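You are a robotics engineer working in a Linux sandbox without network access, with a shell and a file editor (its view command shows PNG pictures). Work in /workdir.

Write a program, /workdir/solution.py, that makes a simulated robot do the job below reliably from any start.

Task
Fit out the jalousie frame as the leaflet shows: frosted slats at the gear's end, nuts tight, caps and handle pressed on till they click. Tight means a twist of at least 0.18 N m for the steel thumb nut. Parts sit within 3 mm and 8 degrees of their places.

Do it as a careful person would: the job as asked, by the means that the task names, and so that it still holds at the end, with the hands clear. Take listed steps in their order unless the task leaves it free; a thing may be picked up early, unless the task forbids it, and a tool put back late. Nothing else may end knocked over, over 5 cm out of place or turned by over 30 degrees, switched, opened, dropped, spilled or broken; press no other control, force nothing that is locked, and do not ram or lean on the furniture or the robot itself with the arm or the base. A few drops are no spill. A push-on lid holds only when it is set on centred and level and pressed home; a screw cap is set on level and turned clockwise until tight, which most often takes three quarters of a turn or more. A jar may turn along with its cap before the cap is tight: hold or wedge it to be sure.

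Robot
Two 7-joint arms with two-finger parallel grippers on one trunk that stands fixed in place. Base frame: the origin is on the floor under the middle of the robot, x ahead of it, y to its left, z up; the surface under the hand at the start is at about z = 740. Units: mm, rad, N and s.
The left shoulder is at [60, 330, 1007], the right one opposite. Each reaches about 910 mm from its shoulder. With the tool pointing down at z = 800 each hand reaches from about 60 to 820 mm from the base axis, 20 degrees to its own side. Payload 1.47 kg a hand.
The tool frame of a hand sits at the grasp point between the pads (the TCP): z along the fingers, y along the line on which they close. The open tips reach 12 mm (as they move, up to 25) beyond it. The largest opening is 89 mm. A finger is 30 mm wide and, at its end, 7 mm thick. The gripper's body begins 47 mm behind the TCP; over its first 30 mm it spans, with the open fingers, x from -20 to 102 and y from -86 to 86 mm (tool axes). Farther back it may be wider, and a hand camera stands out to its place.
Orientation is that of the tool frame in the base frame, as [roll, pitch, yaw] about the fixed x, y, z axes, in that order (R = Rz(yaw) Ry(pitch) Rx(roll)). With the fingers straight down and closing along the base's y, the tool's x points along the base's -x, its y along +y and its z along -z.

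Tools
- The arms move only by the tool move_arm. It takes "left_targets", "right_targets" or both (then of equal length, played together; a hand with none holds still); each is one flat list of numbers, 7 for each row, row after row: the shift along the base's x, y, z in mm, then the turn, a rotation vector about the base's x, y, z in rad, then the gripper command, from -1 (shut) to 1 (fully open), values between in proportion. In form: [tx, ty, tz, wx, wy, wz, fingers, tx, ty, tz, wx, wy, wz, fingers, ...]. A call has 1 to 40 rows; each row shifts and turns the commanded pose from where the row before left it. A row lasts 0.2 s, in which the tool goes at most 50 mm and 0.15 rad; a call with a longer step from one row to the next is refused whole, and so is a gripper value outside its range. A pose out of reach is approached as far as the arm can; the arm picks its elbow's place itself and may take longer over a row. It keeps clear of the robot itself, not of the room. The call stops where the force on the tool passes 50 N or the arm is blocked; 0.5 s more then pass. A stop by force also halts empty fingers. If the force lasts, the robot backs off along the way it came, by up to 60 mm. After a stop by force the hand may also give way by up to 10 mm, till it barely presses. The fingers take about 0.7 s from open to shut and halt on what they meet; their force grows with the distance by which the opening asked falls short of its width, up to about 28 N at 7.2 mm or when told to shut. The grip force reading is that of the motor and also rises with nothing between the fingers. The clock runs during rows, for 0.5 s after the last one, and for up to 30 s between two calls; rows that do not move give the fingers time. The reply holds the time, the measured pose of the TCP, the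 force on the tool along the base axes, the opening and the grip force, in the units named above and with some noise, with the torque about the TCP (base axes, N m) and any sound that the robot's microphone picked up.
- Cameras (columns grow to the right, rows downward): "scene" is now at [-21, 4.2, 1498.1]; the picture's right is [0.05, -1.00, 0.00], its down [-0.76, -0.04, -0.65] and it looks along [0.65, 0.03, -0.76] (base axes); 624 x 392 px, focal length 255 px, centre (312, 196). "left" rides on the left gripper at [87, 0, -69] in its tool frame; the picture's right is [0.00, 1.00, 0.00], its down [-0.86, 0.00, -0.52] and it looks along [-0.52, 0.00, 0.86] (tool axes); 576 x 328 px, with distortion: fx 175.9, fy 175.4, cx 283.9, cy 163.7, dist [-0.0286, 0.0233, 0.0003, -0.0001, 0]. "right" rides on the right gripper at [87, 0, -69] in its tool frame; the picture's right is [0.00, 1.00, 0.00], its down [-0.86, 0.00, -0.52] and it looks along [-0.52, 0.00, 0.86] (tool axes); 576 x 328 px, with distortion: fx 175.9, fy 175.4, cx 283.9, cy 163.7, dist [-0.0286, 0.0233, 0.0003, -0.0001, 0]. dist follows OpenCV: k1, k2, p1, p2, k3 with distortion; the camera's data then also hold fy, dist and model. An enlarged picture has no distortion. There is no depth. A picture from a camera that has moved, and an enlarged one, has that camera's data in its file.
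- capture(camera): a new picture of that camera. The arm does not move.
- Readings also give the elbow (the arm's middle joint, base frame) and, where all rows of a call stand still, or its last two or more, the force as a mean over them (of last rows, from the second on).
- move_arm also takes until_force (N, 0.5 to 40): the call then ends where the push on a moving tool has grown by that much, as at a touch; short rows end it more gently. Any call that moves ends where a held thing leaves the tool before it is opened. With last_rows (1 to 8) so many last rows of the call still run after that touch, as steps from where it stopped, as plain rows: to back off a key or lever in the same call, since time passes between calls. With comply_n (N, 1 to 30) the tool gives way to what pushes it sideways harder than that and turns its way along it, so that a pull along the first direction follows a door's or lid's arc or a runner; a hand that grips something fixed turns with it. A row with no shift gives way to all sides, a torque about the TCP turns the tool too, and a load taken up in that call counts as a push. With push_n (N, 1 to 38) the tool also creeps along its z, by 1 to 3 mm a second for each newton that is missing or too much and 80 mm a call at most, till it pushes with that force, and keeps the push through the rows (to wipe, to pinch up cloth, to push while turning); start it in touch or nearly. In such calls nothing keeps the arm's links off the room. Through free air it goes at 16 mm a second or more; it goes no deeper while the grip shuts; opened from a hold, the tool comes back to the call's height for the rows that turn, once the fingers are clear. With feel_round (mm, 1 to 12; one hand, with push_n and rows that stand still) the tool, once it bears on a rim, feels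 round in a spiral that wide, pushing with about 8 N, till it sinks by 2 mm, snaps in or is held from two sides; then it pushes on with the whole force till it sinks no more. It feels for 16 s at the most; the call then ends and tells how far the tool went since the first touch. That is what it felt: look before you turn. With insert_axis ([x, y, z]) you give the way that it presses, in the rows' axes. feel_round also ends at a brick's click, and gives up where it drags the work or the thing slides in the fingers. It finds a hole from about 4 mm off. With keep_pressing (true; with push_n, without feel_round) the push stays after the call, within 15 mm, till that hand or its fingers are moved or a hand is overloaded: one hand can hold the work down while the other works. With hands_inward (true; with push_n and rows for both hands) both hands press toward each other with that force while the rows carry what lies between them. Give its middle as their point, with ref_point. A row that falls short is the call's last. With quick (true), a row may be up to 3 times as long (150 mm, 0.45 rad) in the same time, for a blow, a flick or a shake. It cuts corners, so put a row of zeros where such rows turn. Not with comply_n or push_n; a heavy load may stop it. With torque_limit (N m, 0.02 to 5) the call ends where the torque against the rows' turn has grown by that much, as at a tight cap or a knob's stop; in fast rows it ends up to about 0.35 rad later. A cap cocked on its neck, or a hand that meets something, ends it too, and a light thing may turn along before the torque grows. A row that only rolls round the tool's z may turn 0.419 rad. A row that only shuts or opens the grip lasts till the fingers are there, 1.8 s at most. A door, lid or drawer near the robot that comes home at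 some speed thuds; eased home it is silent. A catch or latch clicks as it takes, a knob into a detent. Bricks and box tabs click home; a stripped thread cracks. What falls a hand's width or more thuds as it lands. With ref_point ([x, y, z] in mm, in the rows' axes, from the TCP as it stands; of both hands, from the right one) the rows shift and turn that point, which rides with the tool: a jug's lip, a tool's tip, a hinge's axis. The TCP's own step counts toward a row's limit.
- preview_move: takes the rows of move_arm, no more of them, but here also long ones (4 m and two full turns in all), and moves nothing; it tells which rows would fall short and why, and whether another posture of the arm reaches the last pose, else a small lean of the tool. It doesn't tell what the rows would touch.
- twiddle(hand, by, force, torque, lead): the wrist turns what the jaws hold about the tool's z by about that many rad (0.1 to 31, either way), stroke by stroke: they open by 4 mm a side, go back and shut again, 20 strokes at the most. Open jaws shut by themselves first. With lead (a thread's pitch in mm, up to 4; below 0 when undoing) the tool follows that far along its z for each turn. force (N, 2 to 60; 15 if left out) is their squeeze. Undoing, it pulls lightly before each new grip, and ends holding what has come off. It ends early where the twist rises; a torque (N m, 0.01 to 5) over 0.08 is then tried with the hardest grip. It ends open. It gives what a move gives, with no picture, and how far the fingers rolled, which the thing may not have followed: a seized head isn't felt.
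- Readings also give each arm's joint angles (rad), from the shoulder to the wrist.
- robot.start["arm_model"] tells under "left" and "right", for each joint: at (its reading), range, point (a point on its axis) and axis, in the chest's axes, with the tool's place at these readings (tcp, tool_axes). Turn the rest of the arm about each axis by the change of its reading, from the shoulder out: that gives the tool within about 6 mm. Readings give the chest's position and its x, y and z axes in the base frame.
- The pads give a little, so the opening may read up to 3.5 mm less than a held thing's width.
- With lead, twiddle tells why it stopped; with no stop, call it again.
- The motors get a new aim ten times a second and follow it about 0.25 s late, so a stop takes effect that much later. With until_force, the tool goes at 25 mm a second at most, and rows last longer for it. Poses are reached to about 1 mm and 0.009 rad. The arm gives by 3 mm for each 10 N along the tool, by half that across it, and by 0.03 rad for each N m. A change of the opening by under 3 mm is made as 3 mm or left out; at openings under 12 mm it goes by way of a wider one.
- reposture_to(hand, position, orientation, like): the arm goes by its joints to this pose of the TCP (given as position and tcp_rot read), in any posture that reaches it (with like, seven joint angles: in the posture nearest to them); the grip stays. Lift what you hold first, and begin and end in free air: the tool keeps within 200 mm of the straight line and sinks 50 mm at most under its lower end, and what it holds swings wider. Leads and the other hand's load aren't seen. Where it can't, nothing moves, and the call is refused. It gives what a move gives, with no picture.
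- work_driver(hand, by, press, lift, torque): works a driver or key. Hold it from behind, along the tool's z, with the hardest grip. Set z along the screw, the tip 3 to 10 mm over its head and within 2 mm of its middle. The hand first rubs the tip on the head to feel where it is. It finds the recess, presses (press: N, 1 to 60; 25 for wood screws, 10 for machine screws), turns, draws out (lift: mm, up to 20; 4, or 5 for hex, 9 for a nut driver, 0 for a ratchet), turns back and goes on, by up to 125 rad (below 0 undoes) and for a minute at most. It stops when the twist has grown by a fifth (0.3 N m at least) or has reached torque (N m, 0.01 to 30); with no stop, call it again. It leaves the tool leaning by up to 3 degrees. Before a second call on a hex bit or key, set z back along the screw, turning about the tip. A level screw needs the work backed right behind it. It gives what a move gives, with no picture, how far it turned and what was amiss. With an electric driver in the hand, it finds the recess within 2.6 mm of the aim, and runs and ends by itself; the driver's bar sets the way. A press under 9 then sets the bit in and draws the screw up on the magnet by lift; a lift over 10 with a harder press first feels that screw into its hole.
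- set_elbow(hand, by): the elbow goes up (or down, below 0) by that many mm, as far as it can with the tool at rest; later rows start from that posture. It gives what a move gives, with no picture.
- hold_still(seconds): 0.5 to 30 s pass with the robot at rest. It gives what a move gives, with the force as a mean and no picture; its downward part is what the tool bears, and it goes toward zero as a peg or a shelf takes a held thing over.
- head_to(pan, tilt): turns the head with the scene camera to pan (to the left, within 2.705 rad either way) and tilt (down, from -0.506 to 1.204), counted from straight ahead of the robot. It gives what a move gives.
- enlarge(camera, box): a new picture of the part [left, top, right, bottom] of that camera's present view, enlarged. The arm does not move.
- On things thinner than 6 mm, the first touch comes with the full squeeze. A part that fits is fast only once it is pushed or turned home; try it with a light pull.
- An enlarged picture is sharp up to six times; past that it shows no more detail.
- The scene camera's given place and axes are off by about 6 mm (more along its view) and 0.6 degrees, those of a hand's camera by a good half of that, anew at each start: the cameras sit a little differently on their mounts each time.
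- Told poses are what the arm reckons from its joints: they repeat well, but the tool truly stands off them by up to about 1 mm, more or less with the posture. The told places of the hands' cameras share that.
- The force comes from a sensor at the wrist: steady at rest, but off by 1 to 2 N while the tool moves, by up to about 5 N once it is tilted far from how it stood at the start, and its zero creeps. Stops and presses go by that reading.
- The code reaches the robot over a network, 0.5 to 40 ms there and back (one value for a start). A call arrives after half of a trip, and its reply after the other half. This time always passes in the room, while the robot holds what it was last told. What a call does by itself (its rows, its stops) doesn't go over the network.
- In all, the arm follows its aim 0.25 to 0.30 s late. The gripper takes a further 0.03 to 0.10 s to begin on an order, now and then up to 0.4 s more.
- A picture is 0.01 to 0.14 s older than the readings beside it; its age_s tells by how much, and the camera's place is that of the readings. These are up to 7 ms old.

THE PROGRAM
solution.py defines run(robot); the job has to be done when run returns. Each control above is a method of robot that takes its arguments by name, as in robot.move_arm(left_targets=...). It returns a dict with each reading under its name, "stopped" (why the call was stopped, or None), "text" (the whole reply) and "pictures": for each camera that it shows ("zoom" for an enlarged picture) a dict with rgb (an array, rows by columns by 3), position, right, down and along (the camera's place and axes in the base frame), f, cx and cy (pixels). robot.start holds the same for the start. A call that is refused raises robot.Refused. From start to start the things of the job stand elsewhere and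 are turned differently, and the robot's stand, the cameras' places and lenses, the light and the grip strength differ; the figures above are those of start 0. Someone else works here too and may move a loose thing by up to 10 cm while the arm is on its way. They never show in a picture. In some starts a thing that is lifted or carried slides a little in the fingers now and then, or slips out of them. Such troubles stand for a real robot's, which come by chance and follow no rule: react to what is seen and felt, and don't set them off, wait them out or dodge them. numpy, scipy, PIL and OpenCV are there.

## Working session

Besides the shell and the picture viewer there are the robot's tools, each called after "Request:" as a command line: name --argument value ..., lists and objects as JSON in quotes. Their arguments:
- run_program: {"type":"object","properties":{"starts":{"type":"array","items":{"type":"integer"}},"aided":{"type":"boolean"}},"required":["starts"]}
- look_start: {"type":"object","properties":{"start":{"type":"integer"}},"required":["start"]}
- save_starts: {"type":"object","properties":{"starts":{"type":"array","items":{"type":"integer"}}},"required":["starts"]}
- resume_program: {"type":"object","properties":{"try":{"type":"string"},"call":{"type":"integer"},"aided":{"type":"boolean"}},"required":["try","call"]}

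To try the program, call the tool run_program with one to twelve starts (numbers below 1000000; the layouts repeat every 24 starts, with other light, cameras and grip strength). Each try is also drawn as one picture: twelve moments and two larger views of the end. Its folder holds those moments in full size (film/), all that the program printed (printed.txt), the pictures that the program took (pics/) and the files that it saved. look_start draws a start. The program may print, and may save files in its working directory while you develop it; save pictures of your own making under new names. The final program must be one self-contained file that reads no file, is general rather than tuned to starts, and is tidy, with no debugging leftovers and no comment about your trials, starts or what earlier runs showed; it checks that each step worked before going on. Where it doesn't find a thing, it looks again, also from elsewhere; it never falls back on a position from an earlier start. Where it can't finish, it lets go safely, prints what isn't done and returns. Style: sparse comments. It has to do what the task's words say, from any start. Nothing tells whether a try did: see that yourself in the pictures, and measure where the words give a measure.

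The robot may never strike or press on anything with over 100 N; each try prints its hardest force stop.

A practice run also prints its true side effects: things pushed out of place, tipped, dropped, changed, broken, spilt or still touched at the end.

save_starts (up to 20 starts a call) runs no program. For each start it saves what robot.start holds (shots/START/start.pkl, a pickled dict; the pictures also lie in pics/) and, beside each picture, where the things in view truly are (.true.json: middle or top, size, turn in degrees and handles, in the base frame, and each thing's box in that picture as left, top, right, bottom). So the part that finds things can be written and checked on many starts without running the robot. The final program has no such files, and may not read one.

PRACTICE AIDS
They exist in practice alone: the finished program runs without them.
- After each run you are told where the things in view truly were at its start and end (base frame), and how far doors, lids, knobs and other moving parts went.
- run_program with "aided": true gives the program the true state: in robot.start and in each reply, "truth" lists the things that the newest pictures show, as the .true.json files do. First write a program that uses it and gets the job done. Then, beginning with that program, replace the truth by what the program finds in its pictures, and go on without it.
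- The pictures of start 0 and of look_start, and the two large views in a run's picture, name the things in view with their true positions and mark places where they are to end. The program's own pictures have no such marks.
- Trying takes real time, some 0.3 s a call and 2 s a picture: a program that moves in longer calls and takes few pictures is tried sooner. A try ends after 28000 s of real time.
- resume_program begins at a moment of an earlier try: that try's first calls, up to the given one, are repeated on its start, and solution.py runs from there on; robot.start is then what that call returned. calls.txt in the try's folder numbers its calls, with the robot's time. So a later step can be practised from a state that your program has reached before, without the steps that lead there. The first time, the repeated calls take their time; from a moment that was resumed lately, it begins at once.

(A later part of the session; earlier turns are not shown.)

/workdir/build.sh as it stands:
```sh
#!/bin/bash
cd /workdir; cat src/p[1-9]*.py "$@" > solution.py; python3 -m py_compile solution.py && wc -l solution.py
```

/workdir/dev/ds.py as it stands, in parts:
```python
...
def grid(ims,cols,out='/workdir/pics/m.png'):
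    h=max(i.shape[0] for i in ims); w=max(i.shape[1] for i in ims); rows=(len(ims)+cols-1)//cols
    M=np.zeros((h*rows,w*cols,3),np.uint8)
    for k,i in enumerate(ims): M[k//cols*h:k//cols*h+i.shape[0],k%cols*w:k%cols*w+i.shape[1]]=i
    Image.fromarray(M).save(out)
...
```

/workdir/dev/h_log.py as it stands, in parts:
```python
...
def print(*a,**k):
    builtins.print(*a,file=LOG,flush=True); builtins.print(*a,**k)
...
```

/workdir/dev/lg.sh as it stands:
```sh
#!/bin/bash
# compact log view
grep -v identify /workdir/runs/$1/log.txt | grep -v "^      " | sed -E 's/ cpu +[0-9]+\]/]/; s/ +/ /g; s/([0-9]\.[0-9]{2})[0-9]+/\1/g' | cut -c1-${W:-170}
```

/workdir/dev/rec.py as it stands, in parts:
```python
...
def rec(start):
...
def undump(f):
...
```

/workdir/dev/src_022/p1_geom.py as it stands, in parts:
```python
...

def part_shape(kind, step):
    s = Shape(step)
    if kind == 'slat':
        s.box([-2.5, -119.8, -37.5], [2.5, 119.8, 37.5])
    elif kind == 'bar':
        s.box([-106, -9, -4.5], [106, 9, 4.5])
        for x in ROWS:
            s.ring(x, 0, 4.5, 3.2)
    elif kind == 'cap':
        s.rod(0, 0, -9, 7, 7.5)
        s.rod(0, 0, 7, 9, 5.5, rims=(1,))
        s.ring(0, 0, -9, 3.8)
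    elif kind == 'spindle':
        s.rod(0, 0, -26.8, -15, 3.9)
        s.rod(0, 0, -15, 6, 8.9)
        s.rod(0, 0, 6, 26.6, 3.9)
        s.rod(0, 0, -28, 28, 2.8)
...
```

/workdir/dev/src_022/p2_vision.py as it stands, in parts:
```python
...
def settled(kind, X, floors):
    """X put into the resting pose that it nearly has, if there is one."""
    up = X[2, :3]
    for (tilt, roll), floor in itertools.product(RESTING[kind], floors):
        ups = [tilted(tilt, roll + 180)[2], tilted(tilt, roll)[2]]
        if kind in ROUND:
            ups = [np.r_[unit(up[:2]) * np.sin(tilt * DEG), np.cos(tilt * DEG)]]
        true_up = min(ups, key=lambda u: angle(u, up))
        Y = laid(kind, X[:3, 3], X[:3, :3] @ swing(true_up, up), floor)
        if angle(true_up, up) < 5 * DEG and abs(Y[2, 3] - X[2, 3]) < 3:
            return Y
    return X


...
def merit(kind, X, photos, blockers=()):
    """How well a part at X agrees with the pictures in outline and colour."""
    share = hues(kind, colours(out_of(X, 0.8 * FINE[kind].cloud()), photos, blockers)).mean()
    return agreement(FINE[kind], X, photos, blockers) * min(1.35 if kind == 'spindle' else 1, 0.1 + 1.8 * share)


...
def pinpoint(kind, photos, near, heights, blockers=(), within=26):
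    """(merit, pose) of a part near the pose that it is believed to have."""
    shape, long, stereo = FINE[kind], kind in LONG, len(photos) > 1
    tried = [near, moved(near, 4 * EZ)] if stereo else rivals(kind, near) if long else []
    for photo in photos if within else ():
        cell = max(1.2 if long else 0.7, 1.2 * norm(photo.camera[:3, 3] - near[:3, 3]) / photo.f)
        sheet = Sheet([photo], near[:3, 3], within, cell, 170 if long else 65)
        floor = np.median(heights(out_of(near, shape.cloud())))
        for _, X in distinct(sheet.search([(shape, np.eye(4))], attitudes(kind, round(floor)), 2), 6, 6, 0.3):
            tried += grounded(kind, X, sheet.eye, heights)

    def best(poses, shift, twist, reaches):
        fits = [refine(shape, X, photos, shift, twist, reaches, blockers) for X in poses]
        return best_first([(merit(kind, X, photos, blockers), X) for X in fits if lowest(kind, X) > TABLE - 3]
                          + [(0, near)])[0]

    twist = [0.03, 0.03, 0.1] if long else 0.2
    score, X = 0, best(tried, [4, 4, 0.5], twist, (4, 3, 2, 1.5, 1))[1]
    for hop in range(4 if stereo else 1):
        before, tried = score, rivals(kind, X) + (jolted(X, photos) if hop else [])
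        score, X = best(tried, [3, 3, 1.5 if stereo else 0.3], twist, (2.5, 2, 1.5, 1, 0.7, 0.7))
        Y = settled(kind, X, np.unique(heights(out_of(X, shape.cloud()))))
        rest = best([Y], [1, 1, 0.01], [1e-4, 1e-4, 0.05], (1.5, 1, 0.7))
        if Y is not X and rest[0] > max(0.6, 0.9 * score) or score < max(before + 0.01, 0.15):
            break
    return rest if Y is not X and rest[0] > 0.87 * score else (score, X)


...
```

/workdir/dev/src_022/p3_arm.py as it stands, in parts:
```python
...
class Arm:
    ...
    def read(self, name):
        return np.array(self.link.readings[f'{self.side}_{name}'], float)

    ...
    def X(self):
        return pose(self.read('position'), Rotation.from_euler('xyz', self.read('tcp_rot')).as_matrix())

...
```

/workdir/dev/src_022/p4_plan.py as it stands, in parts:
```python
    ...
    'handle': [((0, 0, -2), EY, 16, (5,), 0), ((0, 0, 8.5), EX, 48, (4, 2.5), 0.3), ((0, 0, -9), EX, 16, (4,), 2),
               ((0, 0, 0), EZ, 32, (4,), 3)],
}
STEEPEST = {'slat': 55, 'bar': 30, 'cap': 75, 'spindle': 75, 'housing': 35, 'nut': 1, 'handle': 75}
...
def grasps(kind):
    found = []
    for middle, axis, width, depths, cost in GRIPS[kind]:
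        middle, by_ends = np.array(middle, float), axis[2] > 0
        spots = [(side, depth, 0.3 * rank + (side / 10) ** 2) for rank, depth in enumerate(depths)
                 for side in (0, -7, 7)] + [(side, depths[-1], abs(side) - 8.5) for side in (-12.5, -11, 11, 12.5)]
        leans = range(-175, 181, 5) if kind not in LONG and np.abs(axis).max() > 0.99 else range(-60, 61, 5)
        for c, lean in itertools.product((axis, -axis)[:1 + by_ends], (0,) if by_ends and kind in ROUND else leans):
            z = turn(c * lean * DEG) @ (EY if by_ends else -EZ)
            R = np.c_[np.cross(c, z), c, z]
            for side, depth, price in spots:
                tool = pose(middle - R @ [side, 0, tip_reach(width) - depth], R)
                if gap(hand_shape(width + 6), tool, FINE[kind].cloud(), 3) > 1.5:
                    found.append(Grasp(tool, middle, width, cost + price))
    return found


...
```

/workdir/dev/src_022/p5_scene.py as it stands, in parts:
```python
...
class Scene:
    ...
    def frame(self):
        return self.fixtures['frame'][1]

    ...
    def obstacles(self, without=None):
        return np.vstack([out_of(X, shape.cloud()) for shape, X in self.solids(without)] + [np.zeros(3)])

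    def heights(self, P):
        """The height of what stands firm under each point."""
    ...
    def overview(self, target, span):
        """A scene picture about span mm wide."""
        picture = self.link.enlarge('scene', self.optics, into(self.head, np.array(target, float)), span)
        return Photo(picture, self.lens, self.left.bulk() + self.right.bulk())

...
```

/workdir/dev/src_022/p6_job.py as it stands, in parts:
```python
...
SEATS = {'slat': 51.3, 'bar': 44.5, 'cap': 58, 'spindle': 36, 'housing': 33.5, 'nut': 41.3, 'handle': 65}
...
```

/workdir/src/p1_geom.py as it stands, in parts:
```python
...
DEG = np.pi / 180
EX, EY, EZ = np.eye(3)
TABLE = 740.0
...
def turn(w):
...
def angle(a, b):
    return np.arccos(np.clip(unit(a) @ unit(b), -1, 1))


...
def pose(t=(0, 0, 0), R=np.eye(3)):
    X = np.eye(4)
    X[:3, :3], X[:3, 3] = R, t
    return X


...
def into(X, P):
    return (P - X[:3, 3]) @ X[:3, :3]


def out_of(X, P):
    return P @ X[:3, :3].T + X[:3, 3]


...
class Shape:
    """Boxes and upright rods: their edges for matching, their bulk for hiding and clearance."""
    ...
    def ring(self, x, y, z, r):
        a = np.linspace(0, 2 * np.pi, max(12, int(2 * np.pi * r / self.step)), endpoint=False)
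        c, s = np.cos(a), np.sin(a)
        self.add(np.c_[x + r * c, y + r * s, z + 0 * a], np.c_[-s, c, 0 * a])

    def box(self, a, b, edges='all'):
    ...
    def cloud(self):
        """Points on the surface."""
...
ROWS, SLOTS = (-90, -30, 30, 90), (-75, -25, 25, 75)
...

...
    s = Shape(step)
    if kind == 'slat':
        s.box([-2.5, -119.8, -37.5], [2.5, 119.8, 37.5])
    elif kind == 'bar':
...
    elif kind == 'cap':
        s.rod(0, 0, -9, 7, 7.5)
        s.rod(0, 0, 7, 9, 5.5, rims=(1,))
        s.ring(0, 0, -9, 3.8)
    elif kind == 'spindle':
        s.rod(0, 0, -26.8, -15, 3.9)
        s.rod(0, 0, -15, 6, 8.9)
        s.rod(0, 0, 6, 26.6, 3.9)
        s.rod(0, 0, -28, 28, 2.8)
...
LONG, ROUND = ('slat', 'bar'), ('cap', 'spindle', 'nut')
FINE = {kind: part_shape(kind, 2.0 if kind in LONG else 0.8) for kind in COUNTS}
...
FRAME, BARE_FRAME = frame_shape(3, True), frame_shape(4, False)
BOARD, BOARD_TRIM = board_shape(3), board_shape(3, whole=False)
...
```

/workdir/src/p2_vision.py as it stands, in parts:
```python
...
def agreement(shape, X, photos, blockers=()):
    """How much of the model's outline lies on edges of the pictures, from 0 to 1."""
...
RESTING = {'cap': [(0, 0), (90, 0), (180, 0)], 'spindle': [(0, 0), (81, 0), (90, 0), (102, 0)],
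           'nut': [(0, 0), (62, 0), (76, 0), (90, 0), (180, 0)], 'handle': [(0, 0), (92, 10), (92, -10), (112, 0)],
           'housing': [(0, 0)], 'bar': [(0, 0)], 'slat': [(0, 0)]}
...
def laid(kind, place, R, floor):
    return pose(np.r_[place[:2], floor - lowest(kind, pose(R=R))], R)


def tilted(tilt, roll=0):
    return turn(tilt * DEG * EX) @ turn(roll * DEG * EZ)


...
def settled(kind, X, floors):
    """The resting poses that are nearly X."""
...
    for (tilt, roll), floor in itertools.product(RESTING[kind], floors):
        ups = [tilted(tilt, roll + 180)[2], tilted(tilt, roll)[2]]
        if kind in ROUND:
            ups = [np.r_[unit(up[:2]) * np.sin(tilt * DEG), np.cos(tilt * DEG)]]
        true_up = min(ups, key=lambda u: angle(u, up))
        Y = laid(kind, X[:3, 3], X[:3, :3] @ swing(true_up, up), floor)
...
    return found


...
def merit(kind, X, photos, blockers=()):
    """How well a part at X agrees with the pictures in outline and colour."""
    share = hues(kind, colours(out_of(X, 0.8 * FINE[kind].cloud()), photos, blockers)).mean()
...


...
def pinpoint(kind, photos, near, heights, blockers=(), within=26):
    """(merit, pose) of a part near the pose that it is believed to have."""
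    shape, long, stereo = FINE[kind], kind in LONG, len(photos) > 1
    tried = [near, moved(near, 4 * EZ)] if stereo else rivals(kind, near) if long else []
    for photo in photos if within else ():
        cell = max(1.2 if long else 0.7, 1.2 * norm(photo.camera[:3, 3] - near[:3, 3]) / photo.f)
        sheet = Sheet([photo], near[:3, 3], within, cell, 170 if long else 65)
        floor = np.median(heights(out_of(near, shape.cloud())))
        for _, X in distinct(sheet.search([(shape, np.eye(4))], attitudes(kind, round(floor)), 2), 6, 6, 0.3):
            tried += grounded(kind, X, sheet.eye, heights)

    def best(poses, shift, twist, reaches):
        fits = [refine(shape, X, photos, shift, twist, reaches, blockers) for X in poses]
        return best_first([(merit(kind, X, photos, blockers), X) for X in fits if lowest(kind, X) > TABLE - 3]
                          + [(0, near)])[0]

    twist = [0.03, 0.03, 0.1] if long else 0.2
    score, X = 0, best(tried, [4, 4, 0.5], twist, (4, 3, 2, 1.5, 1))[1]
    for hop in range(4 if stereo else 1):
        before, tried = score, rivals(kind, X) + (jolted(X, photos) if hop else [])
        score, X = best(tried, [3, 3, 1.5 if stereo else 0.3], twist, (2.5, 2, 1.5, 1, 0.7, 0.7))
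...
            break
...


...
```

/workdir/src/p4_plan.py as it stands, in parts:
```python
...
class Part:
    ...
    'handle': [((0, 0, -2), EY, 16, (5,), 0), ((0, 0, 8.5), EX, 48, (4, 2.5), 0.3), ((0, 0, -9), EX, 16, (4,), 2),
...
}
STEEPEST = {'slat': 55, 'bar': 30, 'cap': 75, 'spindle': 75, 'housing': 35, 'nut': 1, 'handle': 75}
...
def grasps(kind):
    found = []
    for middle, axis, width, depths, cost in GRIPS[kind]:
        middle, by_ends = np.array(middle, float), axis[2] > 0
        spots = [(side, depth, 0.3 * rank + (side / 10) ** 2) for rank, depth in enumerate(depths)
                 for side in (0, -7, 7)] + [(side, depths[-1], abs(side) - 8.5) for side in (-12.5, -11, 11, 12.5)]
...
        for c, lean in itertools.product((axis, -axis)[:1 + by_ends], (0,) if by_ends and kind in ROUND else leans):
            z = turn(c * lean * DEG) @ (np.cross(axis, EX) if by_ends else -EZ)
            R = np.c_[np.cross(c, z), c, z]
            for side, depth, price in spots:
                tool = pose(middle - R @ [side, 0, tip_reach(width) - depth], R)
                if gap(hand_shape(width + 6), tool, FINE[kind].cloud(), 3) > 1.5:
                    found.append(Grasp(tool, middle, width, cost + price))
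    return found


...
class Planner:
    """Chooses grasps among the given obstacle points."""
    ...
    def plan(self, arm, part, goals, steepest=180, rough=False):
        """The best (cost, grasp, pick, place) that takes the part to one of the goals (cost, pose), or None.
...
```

```bash
cd /workdir && cp -r src dev/src_022 && python3 - <<'E'
import re
def sub(f,a,b):
    s=open('src/'+f).read(); assert s.count(a)==1,(f,a,s.count(a)); open('src/'+f,'w').write(s.replace(a,b))
sub('p1_geom.py',"""def part_shape(kind, step):
    s = Shape(step)
""","""def part_shape(kind, step, edges='all'):
    s = Shape(step)
""")
sub('p1_geom.py',"""        s.box([-106, -9, -4.5], [106, 9, 4.5])
        for x in ROWS:
            s.ring(x, 0, 4.5, 3.2)
""","""        s.box([-106, -9, -4.5], [106, 9, 4.5], edges)
        for x, z in itertools.product(ROWS, (-4.5, 4.5)):
            s.ring(x, 0, z, 3.2)
""")
sub('p1_geom.py',"""FRAME, BARE_FRAME =""","""BAR_HOLES = part_shape('bar', 1.2, 'none')
FRAME, BARE_FRAME =""")
sub('p2_vision.py',"""    return agreement(FINE[kind], X, photos, blockers) * min(1.35 if kind == 'spindle' else 1, 0.1 + 1.8 * share)
""","""    score = agreement(FINE[kind], X, photos, blockers) * min(1.35 if kind == 'spindle' else 1, 0.1 + 1.8 * share)
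    return score * min(1, 0.1 + 2 * agreement(BAR_HOLES, X, photos, blockers)) ** 2 if kind == 'bar' else score
""")
sub('p2_vision.py',"""    \"\"\"X put into the resting pose that it nearly has, if there is one.\"\"\"
    up = X[2, :3]
""","""    \"\"\"The resting poses that are nearly X.\"\"\"
    up, found = X[2, :3], []
""")
sub('p2_vision.py',"""        if angle(true_up, up) < 5 * DEG and abs(Y[2, 3] - X[2, 3]) < 3:
            return Y
    return X
""","""        if angle(true_up, up) < (22 if kind == 'handle' else 5) * DEG and abs(Y[2, 3] - X[2, 3]) < 3.5:
            found.append(Y)
    return found
""")
sub('p2_vision.py',"""        Y = settled(kind, X, np.unique(heights(out_of(X, shape.cloud()))))
        rest = best([Y], [1, 1, 0.01], [1e-4, 1e-4, 0.05], (1.5, 1, 0.7))
        if Y is not X and rest[0] > max(0.6, 0.9 * score) or score < max(before + 0.01, 0.15):
            break
    return rest if Y is not X and rest[0] > 0.87 * score else (score, X)
""","""        tried = settled(kind, X, np.unique(heights(out_of(X, shape.cloud()))))
        rest = best(tried, [1.5, 1.5, 0.01], [1e-4, 1e-4, 0.05], (2, 1.5, 1, 0.7))
        if rest[0] > max(0.6, 0.9 * score) or score < max(before + 0.01, 0.15):
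            break
    return rest if rest[0] > 0.87 * score else (score, X)
""")
sub('p4_plan.py',"""               ((0, 0, 0), EZ, 32, (4,), 3)],
}""","""               ((0, 0, 0), EZ, 32, (4,), 3), ((0, 2, -2), tilted(112)[1] * -1, 33, (4,), 3)],
}""")
sub('p4_plan.py',"""        leans = range(-175, 181, 5) if kind not in LONG and np.abs(axis).max() > 0.99 else range(-60, 61, 5)
""","""        leans = range(-175, 181, 5) if kind not in LONG and np.abs(axis).max() > 0.99 else range(-70, 71, 5)
""")
sub('p4_plan.py',"""(EY if by_ends else -EZ)""","""(np.cross(axis, EX) if by_ends else -EZ)""")
E
cd dev && cat > t_far2.py <<'E'
from rec import *
job,ph,d=undump('/workdir/runs/022_start48/d1003_examine_handle.pkl')
job.parts=[p for p in job.parts if p.fitted and p.kind in LONG]
print(tilted(112)[1],tilted(112)[2],np.cross(-tilted(112)[1],EX))
arm=job.right
for kind in sys.argv[1:]:
  x,y={'cap':(-90,-145),'nut':(-45,-200)}.get(kind,(-85,-200))
  G=arm.frame@pose([x,y,SEATS[kind]],turn((kind=='handle')*np.pi/2*EZ))
  for w in RESTING[kind]:
    o=[]; t=time.time()
    for yaw in (range(0,360,30) if w[0]%180 else (0,45,90)):
        best=0
        for r in (880,860,840,820,800,780):
            part=Part(kind,laid(kind,np.array([60+r,-360.]),turn(yaw*DEG*EZ)@tilted(*w),TABLE))
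            pl=Planner(job.obstacles()); patch=np.array([450.,-500])
            goals=[(0,laid(kind,patch,turn(a*DEG*EZ)@tilted(*w),TABLE)) for a in range(0,360,60)]
            if pl.plan(arm,part,goals,rough=True): best=r; break
        o.append(best)
    print(kind,w,o,'%.0fs'%(time.time()-t),flush=True)
E
(OMP_NUM_THREADS=1 timeout 560 python3 t_far2.py handle housing > /tmp/a.txt 2>&1 &  OMP_NUM_THREADS=1 timeout 560 python3 t_far2.py spindle nut cap > /tmp/b.txt 2>&1; wait); cat /tmp/a.txt /tmp/b.txt
```

```text
[ 0.   -0.37 -0.93] [ 0.    0.93 -0.37] [ 0.    0.93 -0.37]
handle (0, 0) [880, 880, 880] 3s
handle (92, 10) [860, 860, 880, 880, 880, 860, 860, 860, 840, 780, 860, 860] 7s
handle (92, -10) [860, 860, 880, 880, 880, 860, 860, 860, 840, 780, 860, 860] 7s
handle (112, 0) [0, 840, 880, 880, 880, 840, 0, 860, 880, 880, 880, 840] 6s
housing (0, 0) [880, 880, 880] 5s
[ 0.   -0.37 -0.93] [ 0.    0.93 -0.37] [ 0.    0.93 -0.37]
spindle (0, 0) [880, 880, 880] 2s
spindle (81, 0) [860, 860, 880, 880, 880, 860, 860, 880, 880, 880, 880, 860] 3s
spindle (90, 0) [860, 860, 860, 880, 880, 860, 860, 860, 880, 880, 880, 860] 2s
spindle (102, 0) [800, 860, 880, 880, 880, 860, 820, 860, 880, 860, 860, 860] 5s
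nut (0, 0) [880, 880, 880] 1s
nut (62, 0) [860, 860, 860, 860, 860, 860, 860, 860, 880, 880, 880, 860] 4s
nut (76, 0) [820, 860, 860, 860, 860, 860, 800, 860, 880, 880, 880, 860] 3s
nut (90, 0) [860, 860, 880, 880, 880, 860, 860, 860, 880, 880, 880, 860] 2s
nut (180, 0) [880, 880, 880] 1s
cap (0, 0) [880, 880, 880] 3s
cap (90, 0) [860, 860, 860, 860, 860, 860, 860, 860, 880, 880, 880, 860] 3s
cap (180, 0) [880, 880, 880] 2s
```

```bash
cd /workdir && cat > dev/sub.py <<'E'
def sub(f,a,b):
    f='/workdir/src/'+[x for x in __import__('os').listdir('/workdir/src') if x.startswith('p%d'%f)][0]
    s=open(f).read(); assert s.count(a)==1,(f,a,s.count(a)); open(f,'w').write(s.replace(a,b))
E
cd dev && python3 - <<'E'
from sub import sub
sub(4,"((0, 2, -2), tilted(112)[1] * -1, 33, (4,), 3)","((0, -2.7, 0), -tilted(112)[1], 33, (4,), 3)")
sub(4,"range(-175, 181, 5) if kind not in LONG and np.abs(axis).max() > 0.99 else range(-70, 71, 5)","range(-175, 181, 5) if kind not in LONG and np.abs(axis[:2]).min() < 0.01 else range(-60, 61, 5)")
sub(5,"absurd = X[0, 3] < 280 or","absurd = X[0, 3] < 200 or")
sub(5,"""        tiles = [self.overview(out_of(self.frame, np.array([x, y, 0])), 520)
                 for x in (-290, -20, 240) for y in (-520, -190, 150, 480)]
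        middle, half = out_of(self.frame, np.array([-20, -20, 0])), np.array([400, 675])
""","""        tiles = [self.overview([x, y, TABLE], 520) for x in (340, 620, 900) for y in (-500, -165, 170, 505)]
        middle, half = np.array([640, 0, TABLE]), np.array([440, 690])
""")
E
OMP_NUM_THREADS=1 timeout 560 python3 t_far2.py handle; cat > t_cover.py <<'E'
from rec import *
job,d=rec(28); tiles=d['get']('tile'); t0=tiles[0]
print(t0.size,len(tiles))
# coverage of new tiling
class L:
    def enlarge(s,camera,optics,q,span):
        f,centre,size=optics
        half=size/np.clip(size[0]*q[2]/f/span,1,6)/2
        middle=np.clip(centre+f*q[:2]/max(q[2],1),half,size-half)
        return middle-half,middle+half
im=np.array(Image.open('/workdir/runs/022_start52/film/'+sorted(os.listdir('/workdir/runs/022_start52/film'))[0]).convert('RGB')) if 0 else job.link.robot.start['pictures']['scene']['rgb'].copy()
im=cv2.resize(im,None,fx=2,fy=2)
for x in(340,620,900):
  for y in(-500,-165,170,505):
    a,b=L().enlarge('',job.optics,into(job.head,np.array([x,y,TABLE])),520)
    cv2.rectangle(im,tuple((2*a).astype(int)),tuple((2*b).astype(int)),(0,255,0),1)
f,c,_=job.optics
P=np.array([[200,-690,740],[200,690,740],[1080,690,740],[1080,-690,740.]]); q=into(job.head,P)
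cv2.polylines(im,[(2*(c+f*q[:,:2]/q[:,2:])).astype(np.int32)],True,(255,0,0),1)
grid([im],1)
E
OMP_NUM_THREADS=1 python3 t_cover.py
```

```text
[ 0.   -0.37 -0.93] [ 0.    0.93 -0.37] [ 0.    0.93 -0.37]
handle (0, 0) [880, 880, 880] 4s
handle (92, 10) [860, 860, 880, 880, 880, 860, 860, 860, 840, 780, 860, 860] 7s
handle (92, -10) [860, 860, 880, 880, 880, 860, 860, 860, 840, 780, 860, 860] 7s
handle (112, 0) [860, 860, 880, 880, 880, 860, 860, 860, 880, 880, 880, 860] 4s
[624 392] 12
```

View /workdir/pics/m.png

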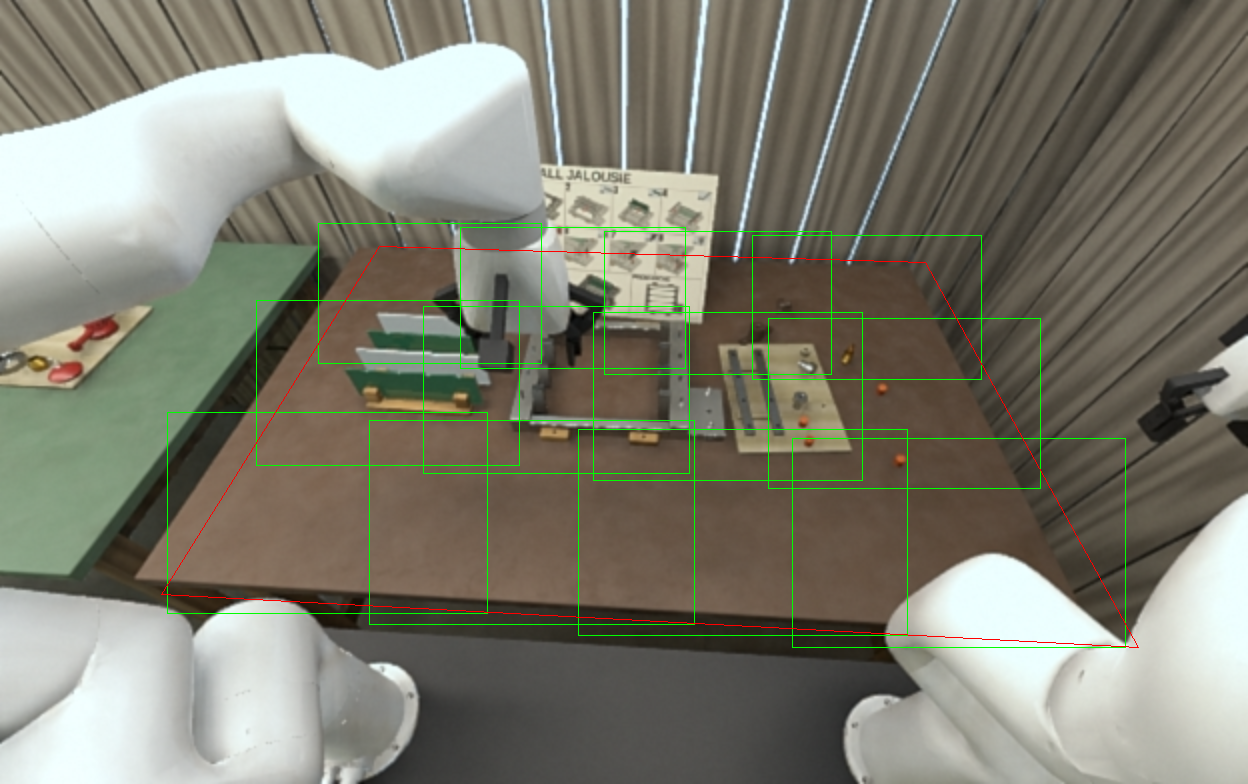

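```bash
cd /workdir/dev && python3 - <<'E'
from sub import sub
sub(5,"np.array([640, 0, TABLE]), np.array([440, 690])","np.array([645, 0, TABLE]), np.array([405, 665])")
E
cd .. && ./build.sh dev/h_log.py
```

```text
1791 solution.py
```

Request:
run_program --starts '[53,55,60,61,64,72]'

```text
start 53: the program ran to its end; ended at 2121 s after 1075 calls; force stops 0; side effects: none; picture: runs/023_start53/film.png
truly, at the start (base frame, mm): frosted glass slat middle [588.0, 405.0, 789.0], turned -77.0 degrees; frosted glass slat middle [686.0, 427.0, 789.0], turned -77.0 degrees; green glass slat middle [540.0, 394.0, 789.0], turned -77.0 degrees; green glass slat middle [637.0, 416.0, 789.0], turned -77.0 degrees; link bar middle [696.0, -233.0, 760.0], turned -89.0 degrees; link bar middle [697.0, -285.0, 760.0], turned -89.0 degrees; worm spindle middle [871.0, -402.0, 749.0], turned -89.0 degrees; gear housing middle [722.0, -145.0, 753.0], turned -121.0 degrees; keeper cap middle [608.0, -364.0, 758.0], turned 156.0 degrees; keeper cap middle [578.0, -338.0, 758.0], turned -89.0 degrees; keeper cap middle [539.0, -476.0, 749.0], turned 74.0 degrees; keeper cap middle [439.0, -370.0, 749.0], turned 28.0 degrees; steel thumb nut middle [660.0, -365.0, 760.0], turned 9.0 degrees; steel thumb nut middle [670.0, -457.0, 751.0], turned 23.0 degrees; tee handle middle [777.0, -395.0, 757.0], turned 98.0 degrees; fittings board middle [697.0, -311.0, 751.0], turned -89.0 degrees
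truly, at the end (base frame, mm): frosted glass slat middle [565.0, 74.0, 791.0], turned -90.0 degrees; frosted glass slat middle [625.0, 76.0, 791.0], turned -90.0 degrees; green glass slat middle [745.0, 75.0, 791.0], turned 90.0 degrees; green glass slat middle [686.0, 75.0, 791.0], turned -90.0 degrees; link bar middle [655.0, -70.0, 784.0], turned -90.0 degrees; link bar middle [656.0, 220.0, 784.0], turned 90.0 degrees; worm spindle middle [570.0, -125.0, 776.0], turned -120.0 degrees; gear housing middle [571.0, -125.0, 773.0], turned -90.0 degrees; keeper cap middle [565.0, 220.0, 798.0], turned 126.0 degrees; keeper cap middle [745.0, 220.0, 798.0], turned 70.0 degrees; keeper cap middle [565.0, -70.0, 798.0], turned -137.0 degrees; keeper cap middle [745.0, -70.0, 798.0], turned 147.0 degrees; steel thumb nut middle [530.0, -125.0, 781.0], turned 4.0 degrees; steel thumb nut middle [610.0, -125.0, 781.0], turned 109.0 degrees; tee handle middle [570.0, -125.0, 806.0], turned 90.0 degrees
Trying again: the cap has slipped.
Trying again: the cap is not where it was.
Trying again: the nut has moved.
Trying again: the nut is not where it was.
The jalousie is fitted out.

start 55: the program ran to its end; ended at 1965 s after 975 calls; force stops 0; side effects: none; picture: runs/023_start55/film.png
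truly, at the start (base frame, mm): frosted glass slat middle [731.0, 430.0, 789.0], turned -117.0 degrees; frosted glass slat middle [820.0, 386.0, 789.0], turned -117.0 degrees; green glass slat middle [686.0, 453.0, 789.0], turned -117.0 degrees; green glass slat middle [775.0, 408.0, 789.0], turned -117.0 degrees; link bar middle [685.0, -220.0, 760.0], turned -87.0 degrees; link bar middle [685.0, -269.0, 760.0], turned -90.0 degrees; worm spindle middle [582.0, -185.0, 751.0], turned -9.0 degrees; gear housing middle [926.0, -246.0, 753.0], turned 40.0 degrees; keeper cap middle [607.0, -320.0, 758.0], turned -90.0 degrees; keeper cap middle [408.0, -171.0, 749.0], turned 162.0 degrees; keeper cap middle [666.0, -459.0, 749.0], turned -104.0 degrees; keeper cap middle [437.0, -424.0, 749.0], turned 116.0 degrees; steel thumb nut middle [650.0, -320.0, 765.0], turned -90.0 degrees; steel thumb nut middle [683.0, -503.0, 751.0], turned 156.0 degrees; tee handle middle [767.0, -457.0, 750.0], turned -143.0 degrees; fittings board middle [685.0, -295.0, 751.0], turned -90.0 degrees
truly, at the end (base frame, mm): frosted glass slat middle [566.0, 75.0, 791.0], turned 90.0 degrees; frosted glass slat middle [626.0, 75.0, 791.0], turned 90.0 degrees; green glass slat middle [745.0, 75.0, 791.0], turned 90.0 degrees; green glass slat middle [686.0, 74.0, 791.0], turned 90.0 degrees; link bar middle [656.0, -70.0, 784.0], turned -90.0 degrees; link bar middle [656.0, 221.0, 784.0], turned 90.0 degrees; worm spindle middle [570.0, -125.0, 776.0], turned -134.0 degrees; gear housing middle [570.0, -125.0, 773.0], turned -89.0 degrees; keeper cap middle [565.0, 220.0, 798.0], turned -33.0 degrees; keeper cap middle [745.0, 220.0, 798.0], turned 105.0 degrees; keeper cap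 middle [565.0, -70.0, 798.0], turned -110.0 degrees; steel thumb nut middle [610.0, -125.0, 781.0], turned -132.0 degrees; steel thumb nut middle [530.0, -125.0, 781.0], turned -69.0 degrees; tee handle middle [570.0, -125.0, 806.0], turned 90.0 degrees
Trying again: the nut is not where it was.
Trying again: the nut has slipped.
The jalousie is fitted out.

start 60: the program ran to its end; ended at 2027 s after 1013 calls; force stops 0; side effects: none; picture: runs/023_start60/film.png
truly, at the start (base frame, mm): frosted glass slat middle [642.0, 426.0, 789.0], turned -76.0 degrees; frosted glass slat middle [739.0, 451.0, 789.0], turned -76.0 degrees; green glass slat middle [594.0, 413.0, 789.0], turned -76.0 degrees; green glass slat middle [691.0, 438.0, 789.0], turned -76.0 degrees; link bar middle [692.0, -196.0, 760.0], turned -92.0 degrees; link bar middle [690.0, -247.0, 760.0], turned -92.0 degrees; worm spindle middle [505.0, -205.0, 768.0], turned -63.0 degrees; gear housing middle [849.0, -360.0, 759.0], turned 63.0 degrees; keeper cap middle [418.0, -183.0, 749.0], turned 141.0 degrees; keeper cap middle [420.0, -231.0, 749.0], turned 40.0 degrees; keeper cap middle [603.0, -381.0, 747.0], turned -4.0 degrees; keeper cap middle [501.0, -283.0, 749.0], turned 163.0 degrees; steel thumb nut middle [654.0, -297.0, 765.0], turned -92.0 degrees; steel thumb nut middle [693.0, -452.0, 751.0], turned 26.0 degrees; tee handle middle [744.0, -360.0, 757.0], turned -152.0 degrees
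truly, at the end (base frame, mm): frosted glass slat middle [565.0, 74.0, 791.0], turned -90.0 degrees; frosted glass slat middle [625.0, 74.0, 791.0], turned 90.0 degrees; green glass slat middle [685.0, 75.0, 792.0], turned -90.0 degrees; green glass slat middle [744.0, 75.0, 791.0], turned 90.0 degrees; link bar middle [656.0, -69.0, 784.0], turned -90.0 degrees; link bar middle [656.0, 220.0, 784.0], turned 90.0 degrees; worm spindle middle [570.0, -125.0, 776.0], turned -34.0 degrees; gear housing middle [571.0, -125.0, 773.0], turned 90.0 degrees; keeper cap middle [565.0, -70.0, 798.0], turned 112.0 degrees; keeper cap middle [745.0, 220.0, 798.0], turned 27.0 degrees; keeper cap middle [745.0, -70.0, 798.0], turned 110.0 degrees; keeper cap middle [565.0, 220.0, 798.0], turned -179.0 degrees; steel thumb nut middle [610.0, -125.0, 781.0], turned -124.0 degrees; steel thumb nut middle [530.0, -125.0, 781.0], turned 140.0 degrees; tee handle middle [570.0, -125.0, 806.0], turned 91.0 degrees
Trying again: the bar has slipped.
Trying again: the bar has slipped.
Trying again: the cap has slipped.
Trying again: the cap is not where it was.
Trying again: the cap was missed.
Trying again: the cap is not where it was.
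Trying again: the nut has slipped.
Trying again: the nut is not where it was.
The jalousie is fitted out.

start 61: the program ran to its end; ended at 1680 s after 852 calls; force stops 0; side effects: none; picture: runs/023_start61/film.png
truly, at the start (base frame, mm): frosted glass slat middle [708.0, 483.0, 789.0], turned -66.0 degrees; frosted glass slat middle [800.0, 523.0, 789.0], turned -66.0 degrees; green glass slat middle [663.0, 462.0, 789.0], turned -66.0 degrees; green glass slat middle [754.0, 503.0, 789.0], turned -66.0 degrees; link bar middle [735.0, -167.0, 760.0], turned -90.0 degrees; link bar middle [735.0, -219.0, 760.0], turned -90.0 degrees; worm spindle middle [762.0, -413.0, 768.0], turned -176.0 degrees; gear housing middle [810.0, -100.0, 753.0], turned -89.0 degrees; keeper cap middle [654.0, -285.0, 758.0], turned -18.0 degrees; keeper cap middle [577.0, -225.0, 749.0], turned -112.0 degrees; keeper cap middle [635.0, -433.0, 749.0], turned -24.0 degrees; keeper cap middle [543.0, -368.0, 749.0], turned -172.0 degrees; steel thumb nut middle [700.0, -270.0, 765.0], turned -90.0 degrees; steel thumb nut middle [685.0, -419.0, 751.0], turned -179.0 degrees; tee handle middle [741.0, -331.0, 757.0], turned 60.0 degrees
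truly, at the end (base frame, mm): frosted glass slat middle [615.0, 125.0, 791.0], turned -90.0 degrees; frosted glass slat middle [676.0, 125.0, 791.0], turned 90.0 degrees; green glass slat middle [736.0, 124.0, 791.0], turned 90.0 degrees; green glass slat middle [795.0, 125.0, 792.0], turned -90.0 degrees; link bar middle [706.0, -20.0, 784.0], turned -90.0 degrees; link bar middle [705.0, 270.0, 784.0], turned -90.0 degrees; worm spindle middle [620.0, -75.0, 776.0], turned 169.0 degrees; gear housing middle [620.0, -75.0, 773.0], turned -90.0 degrees; keeper cap middle [615.0, -20.0, 798.0], turned 86.0 degrees; keeper cap middle [795.0, -20.0, 798.0], turned -51.0 degrees; keeper cap middle [615.0, 270.0, 798.0], turned -38.0 degrees; keeper cap middle [795.0, 270.0, 798.0], turned -82.0 degrees; steel thumb nut middle [660.0, -75.0, 781.0], turned -176.0 degrees; steel thumb nut middle [580.0, -75.0, 781.0], turned 101.0 degrees; tee handle middle [620.0, -75.0, 806.0], turned 90.0 degrees
The jalousie is fitted out.

start 64: the program ran to its end; ended at 2489 s after 1185 calls; force stops 0; side effects: none; picture: runs/023_start64/film.png
truly, at the start (base frame, mm): frosted glass slat middle [656.0, 400.0, 789.0], turned -59.0 degrees; frosted glass slat middle [741.0, 452.0, 789.0], turned -59.0 degrees; green glass slat middle [613.0, 374.0, 789.0], turned -59.0 degrees; green glass slat middle [699.0, 426.0, 789.0], turned -59.0 degrees; link bar middle [685.0, -217.0, 760.0], turned -90.0 degrees; link bar middle [685.0, -269.0, 760.0], turned -90.0 degrees; worm spindle middle [698.0, 20.0, 768.0], turned 142.0 degrees; gear housing middle [730.0, -141.0, 753.0], turned -73.0 degrees; keeper cap middle [602.0, -335.0, 758.0], turned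 6.0 degrees; keeper cap middle [448.0, -269.0, 749.0], turned 151.0 degrees; keeper cap middle [608.0, -394.0, 758.0], turned 149.0 degrees; keeper cap middle [518.0, -380.0, 749.0], turned -151.0 degrees; steel thumb nut middle [650.0, -320.0, 765.0], turned -90.0 degrees; steel thumb nut middle [587.0, -441.0, 751.0], turned 68.0 degrees; tee handle middle [649.0, -496.0, 750.0], turned -170.0 degrees
truly, at the end (base frame, mm): frosted glass slat middle [564.0, 74.0, 791.0], turned -90.0 degrees; frosted glass slat middle [625.0, 76.0, 791.0], turned 90.0 degrees; green glass slat middle [685.0, 74.0, 791.0], turned -90.0 degrees; green glass slat middle [744.0, 74.0, 791.0], turned -90.0 degrees; link bar middle [656.0, -70.0, 784.0], turned -90.0 degrees; link bar middle [655.0, 220.0, 784.0], turned 90.0 degrees; worm spindle middle [570.0, -126.0, 776.0], turned -128.0 degrees; gear housing middle [570.0, -125.0, 773.0], turned 89.0 degrees; keeper cap middle [565.0, 220.0, 798.0], turned 67.0 degrees; keeper cap middle [565.0, -70.0, 798.0], turned 151.0 degrees; keeper cap middle [745.0, 220.0, 798.0], turned -111.0 degrees; steel thumb nut middle [610.0, -125.0, 781.0], turned -160.0 degrees; steel thumb nut middle [291.0, -373.0, 751.0], turned -116.0 degrees; tee handle middle [649.0, -496.0, 750.0], turned -170.0 degrees
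Trying again: the nut has moved.
Trying again: the nut has moved.
Trying again: the nut has moved.
Trying again: the nut has moved.
Trying again: the nut has slipped.
Trying again: the nut has slipped.
Trying again: the nut has moved.
Trying again: the nut is not where it was.
Trying again: the nut is not where it was.
Trying again: the nut has moved.
Trying again: the nut has moved.
Trying again: the nut was missed.
Trying again: the nut has moved.
Stopped: the nut could not be fitted. Not done: nut, handle.

start 72: the program ran to its end; ended at 2197 s after 1111 calls; force stops 0; side effects: none; picture: runs/023_start72/film.png
truly, at the start (base frame, mm): frosted glass slat middle [623.0, 419.0, 789.0], turned -92.0 degrees; frosted glass slat middle [723.0, 416.0, 789.0], turned -92.0 degrees; green glass slat middle [573.0, 420.0, 789.0], turned -92.0 degrees; green glass slat middle [673.0, 418.0, 789.0], turned -92.0 degrees; link bar middle [625.0, -187.0, 760.0], turned -86.0 degrees; link bar middle [629.0, -239.0, 760.0], turned -86.0 degrees; worm spindle middle [726.0, -412.0, 768.0], turned -57.0 degrees; gear housing middle [794.0, -238.0, 758.0], turned -139.0 degrees; keeper cap middle [555.0, -296.0, 758.0], turned -86.0 degrees; keeper cap middle [513.0, -299.0, 758.0], turned -86.0 degrees; keeper cap middle [651.0, -465.0, 749.0], turned 167.0 degrees; keeper cap middle [487.0, -453.0, 749.0], turned -136.0 degrees; steel thumb nut middle [598.0, -293.0, 765.0], turned -86.0 degrees; steel thumb nut middle [695.0, -326.0, 760.0], turned -20.0 degrees; tee handle middle [894.0, -311.0, 750.0], turned 169.0 degrees; fittings board middle [631.0, -265.0, 751.0], turned -86.0 degrees
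truly, at the end (base frame, mm): frosted glass slat middle [565.0, 76.0, 791.0], turned 90.0 degrees; frosted glass slat middle [625.0, 75.0, 791.0], turned 90.0 degrees; green glass slat middle [746.0, 76.0, 791.0], turned 90.0 degrees; green glass slat middle [685.0, 76.0, 792.0], turned 90.0 degrees; link bar middle [655.0, -70.0, 784.0], turned -90.0 degrees; link bar middle [656.0, 220.0, 784.0], turned 90.0 degrees; worm spindle middle [570.0, -125.0, 776.0], turned -132.0 degrees; gear housing middle [571.0, -125.0, 773.0], turned -90.0 degrees; keeper cap middle [745.0, 220.0, 798.0], turned -40.0 degrees; keeper cap middle [565.0, 220.0, 798.0], turned -41.0 degrees; keeper cap middle [745.0, -70.0, 798.0], turned 168.0 degrees; keeper cap middle [565.0, -70.0, 798.0], turned 14.0 degrees; steel thumb nut middle [610.0, -125.0, 781.0], turned 159.0 degrees; steel thumb nut middle [594.0, -506.0, 751.0], turned 127.0 degrees; tee handle middle [894.0, -311.0, 750.0], turned 169.0 degrees
Trying again: the nut has moved.
Trying again: the nut is not where it was.
Trying again: the nut is not where it was.
Trying again: the nut has moved.
Trying again: the nut is not where it was.
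Trying again: the nut is not where it was.
Trying again: the nut has moved.
Trying again: the nut has moved.
Trying again: the nut has moved.
Trying again: the nut has moved.
Trying again: the nut has moved.
Trying again: the nut has moved.
Trying again: the nut has moved.
Stopped: the nut could not be fitted. Not done: nut, handle.
```

```bash
cd /workdir && dev/lg.sh 023_start72 | awk '/===== right nut -125/{f=1} f' | head -70
```

```text
[1184.5 635] ===== right nut -125.0 -200.0
[1192.3 643] examine nut 0.63 [ 695.21 -326.83 759.94] [-0.24 -0.13 0. ] 76.0
[1192.3 643] plan nut right stage cost 3.8 leans 21/55 w 25 slack 18/11 [ 0. 0. 20.99] [ 0. 0. 11.] [ 542.25 -472.75 779.04] [ 0.58 -0.58 -0.57]
[1203.0 648] hover 0.5 [ 0.22 0.23 -0.1 ] [ 0.28 -0.31 -0.23]
[1210.2 652] grip 24.0 25 [ 0.32 -0.44 -0.56] [-1.2 0. 0.8]
[1214.3 655] < REFUSED reposture_to was refused: it found no way there; nothing moved
[1216.4 656] < REFUSED reposture_to was refused: it found no way there; nothing moved
[1221.6 661] held 0.73 [ 0.95 -0.87 -1.04] 4.3 24.0
[1226.3 663] set down [ 0.2 -0.4 -0.08]
[1239.2 675] examine nut 0.75 [ 552.13 -483.47 756. ] [-2.44 1.96 0.04] 0.0
[1239.2 675] plan nut right final cost 1.6 leans 0/0 w 25 slack 18/11 [ 0. 0. 20.99] [ 0. 0. 11.] [ 529.99 -124.87 813.38] [ 0. -0. -1.]
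[1248.0 680] hover 0.01 [-0.04 -0.69 -0.01] [ 0.03 -0.06 0. ]
Trying again: the nut has moved.
[1255.7 688] examine nut 0.12 [ 584.78 -507.66 751.67] [ 32.64 -24.18 -4.33] 83.6
Trying again: the nut is not where it was.
[1262.9 705] survey 
[1292.6 711] examine nut 0.32 [ 589.16 -152.42 777.57] [22.21 17.72 11.17] 90.1
[1292.6 711] survey 
[1330.8 718] examine nut 0.33 [ 265.11 -686.1 752.6 ] [-14.59 -23.37 0. ] 90.0
[1330.8 718] survey 
[1369.1 725] examine nut 0.3 [593.36 -46.16 793.51] [-8.1 18.87 -8.18] 94.0
[1401.5 734] examine nut 0.56 [ 611.43 -124.98 778.69] [ 10.42 -30.04 -14. ] 7.0
[1415.0 743] examine nut 0.34 [517.74 -38.86 792.58] [-8.03 0.53 -2.6 ] 90.0
Trying again: the nut is not where it was.
[1424.3 759] survey 
[1452.6 766] examine nut 0.2 [ 576.75 -676.35 752.49] [-11.95 -23.35 -0.11] 90.0
[1452.6 766] survey 
[1486.7 774] examine nut 0.25 [ 630.07 -656.39 758.93] [23.71 10.93 6.33] 87.7
[1486.7 774] survey 
[1523.3 782] examine nut 0.36 [ 536.32 -680.47 752.49] [ 27.11 -21.7 -0.11] 90.0
[1548.5 792] examine nut 0.2 [ 662.78 -351.77 760.16] [12.34 8.46 -1.03] 63.0
[1575.7 802] examine nut 0.25 [ 209.99 -538.31 754.13] [-3.98 16.53 -3.68] 62.0
[1593.3 812] examine nut 0.2 [ 752.88 -196.47 763.99] [5.42 2.9 1.8 ] 77.4
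[1624.0 821] examine nut 0.35 [551.05 -46.31 802.95] [-0.53 11.08 1.69] 92.7
[1648.1 830] examine nut 0.38 [521.27 -92.4 779.61] [-13.44 -23.58 -22.07] 88.2
[1678.8 839] examine nut 0.51 [779.76 -44.48 795.86] [20.39 24.99 -5.83] 96.4
[1692.2 845] examine nut 0.43 [792.09 -18.97 782.46] [ 12.33 25.51 -13.4 ] 84.4
[1692.2 845] plan nut right stage cost 6.3 leans 31/39 w 25 slack 12/11 [-7. 0. 20.99] [ 0. 0. 11.] [ 556.92 -486.36 774.53] [ 0.55 -0.31 -0.78]
[1704.5 849] hover 0.14 [-0.47 0.01 0.01] [-0. -0.12 1.9 ]
Trying again: the nut has moved.
[1710.1 856] examine nut 0.33 [789.55 3.05 783.11] [-2.53 22.02 0.65] 86.6
Trying again: the nut is not where it was.
[1721.5 872] survey 
[1746.5 879] examine nut 0.27 [ 748.3 -687.11 752.6 ] [ 16.67 -15.81 0. ] 90.0
[1746.5 879] survey 
[1777.0 887] examine nut 0.29 [ 358.56 -664.29 760.2 ] [-24.23 -13.14 7.6 ] 90.0
[1777.0 887] survey 
[1813.8 895] examine nut 0.37 [ 700.71 -655.86 756.74] [-2.19 3.76 4.14] 90.0
[1842.8 905] examine nut 0.23 [ 696.02 -347.58 762.8 ] [5.15 9.56 2.18] 62.9
[1882.5 918] examine nut 0.3 [ 194.73 -406.45 751.11] [-7.8 26.26 -6.62] 76.0
[1909.6 928] examine nut 0.6 [ 610.49 -125.24 781.29] [17.1 6.36 4.79] 0.0
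Trying again: the nut is not where it was.
[1917.0 944] survey 
[1952.7 951] examine nut 0.32 [ 381.95 -697.63 752.49] [-32.08 -16.14 -0.11] 90.0
[1952.7 951] survey 
[1989.7 959] examine nut 0.09 [ 484.2 -674.2 752.6] [ 6.26 -15.63 0. ] 90.0
[1989.7 959] survey 
[2026.4 967] examine nut 0.57 [ 594.4 -505.9 751.09] [ 0.09 0.19 -0.06] 76.0
[2041.0 975] examine nut 0.56 [ 594.46 -505.87 751.15] [0.06 0.03 0.06] 76.0
[2041.0 975] plan nut right stage cost 2.8 leans 31/45 w 25 slack 18/11 [ 0. 0. 20.99] [ 0. 0. 11.] [ 543.91 -474.42 781.84] [ 0.5 -0.5 -0.71]
[2056.1 980] hover 0.24 [-0.55 -0.21 -0.01] [-0.06 0.07 -0.39]
Trying again: the nut has moved.
[2064.2 988] examine nut 0.6 [ 594.43 -506.32 751.15] [-0.02 -0.44 -0. ] 76.0
[2064.2 988] plan nut right stage cost 2.8 leans 31/45 w 25 slack 18/11 [ 0. 0. 20.99] [ 0. 0. 11.] [ 543.91 -474.42 781.84] [ 0.5 -0.5 -0.71]
[2074.0 993] hover 0.24 [-0.39 0.14 0.01] [-0.03 0.02 1.33]
Trying again: the nut has moved.
[2078.2 1010] survey 
[2088.9 1017] examine nut 0.53 [ 594.45 -506.04 751.15] [0.01 0.28 0. ] 76.0
[2088.9 1017] plan nut right stage cost 2.8 leans 31/45 w 25 slack 18/11 [ 0. 0. 20.99] [ 0. 0. 11.] [ 543.91 -474.42 781.84] [ 0.5 -0.5 -0.71]
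[2103.4 1022] hover 0.23 [-0.69 0.26 -0.04] [-0.07 0.08 -0.14]
```

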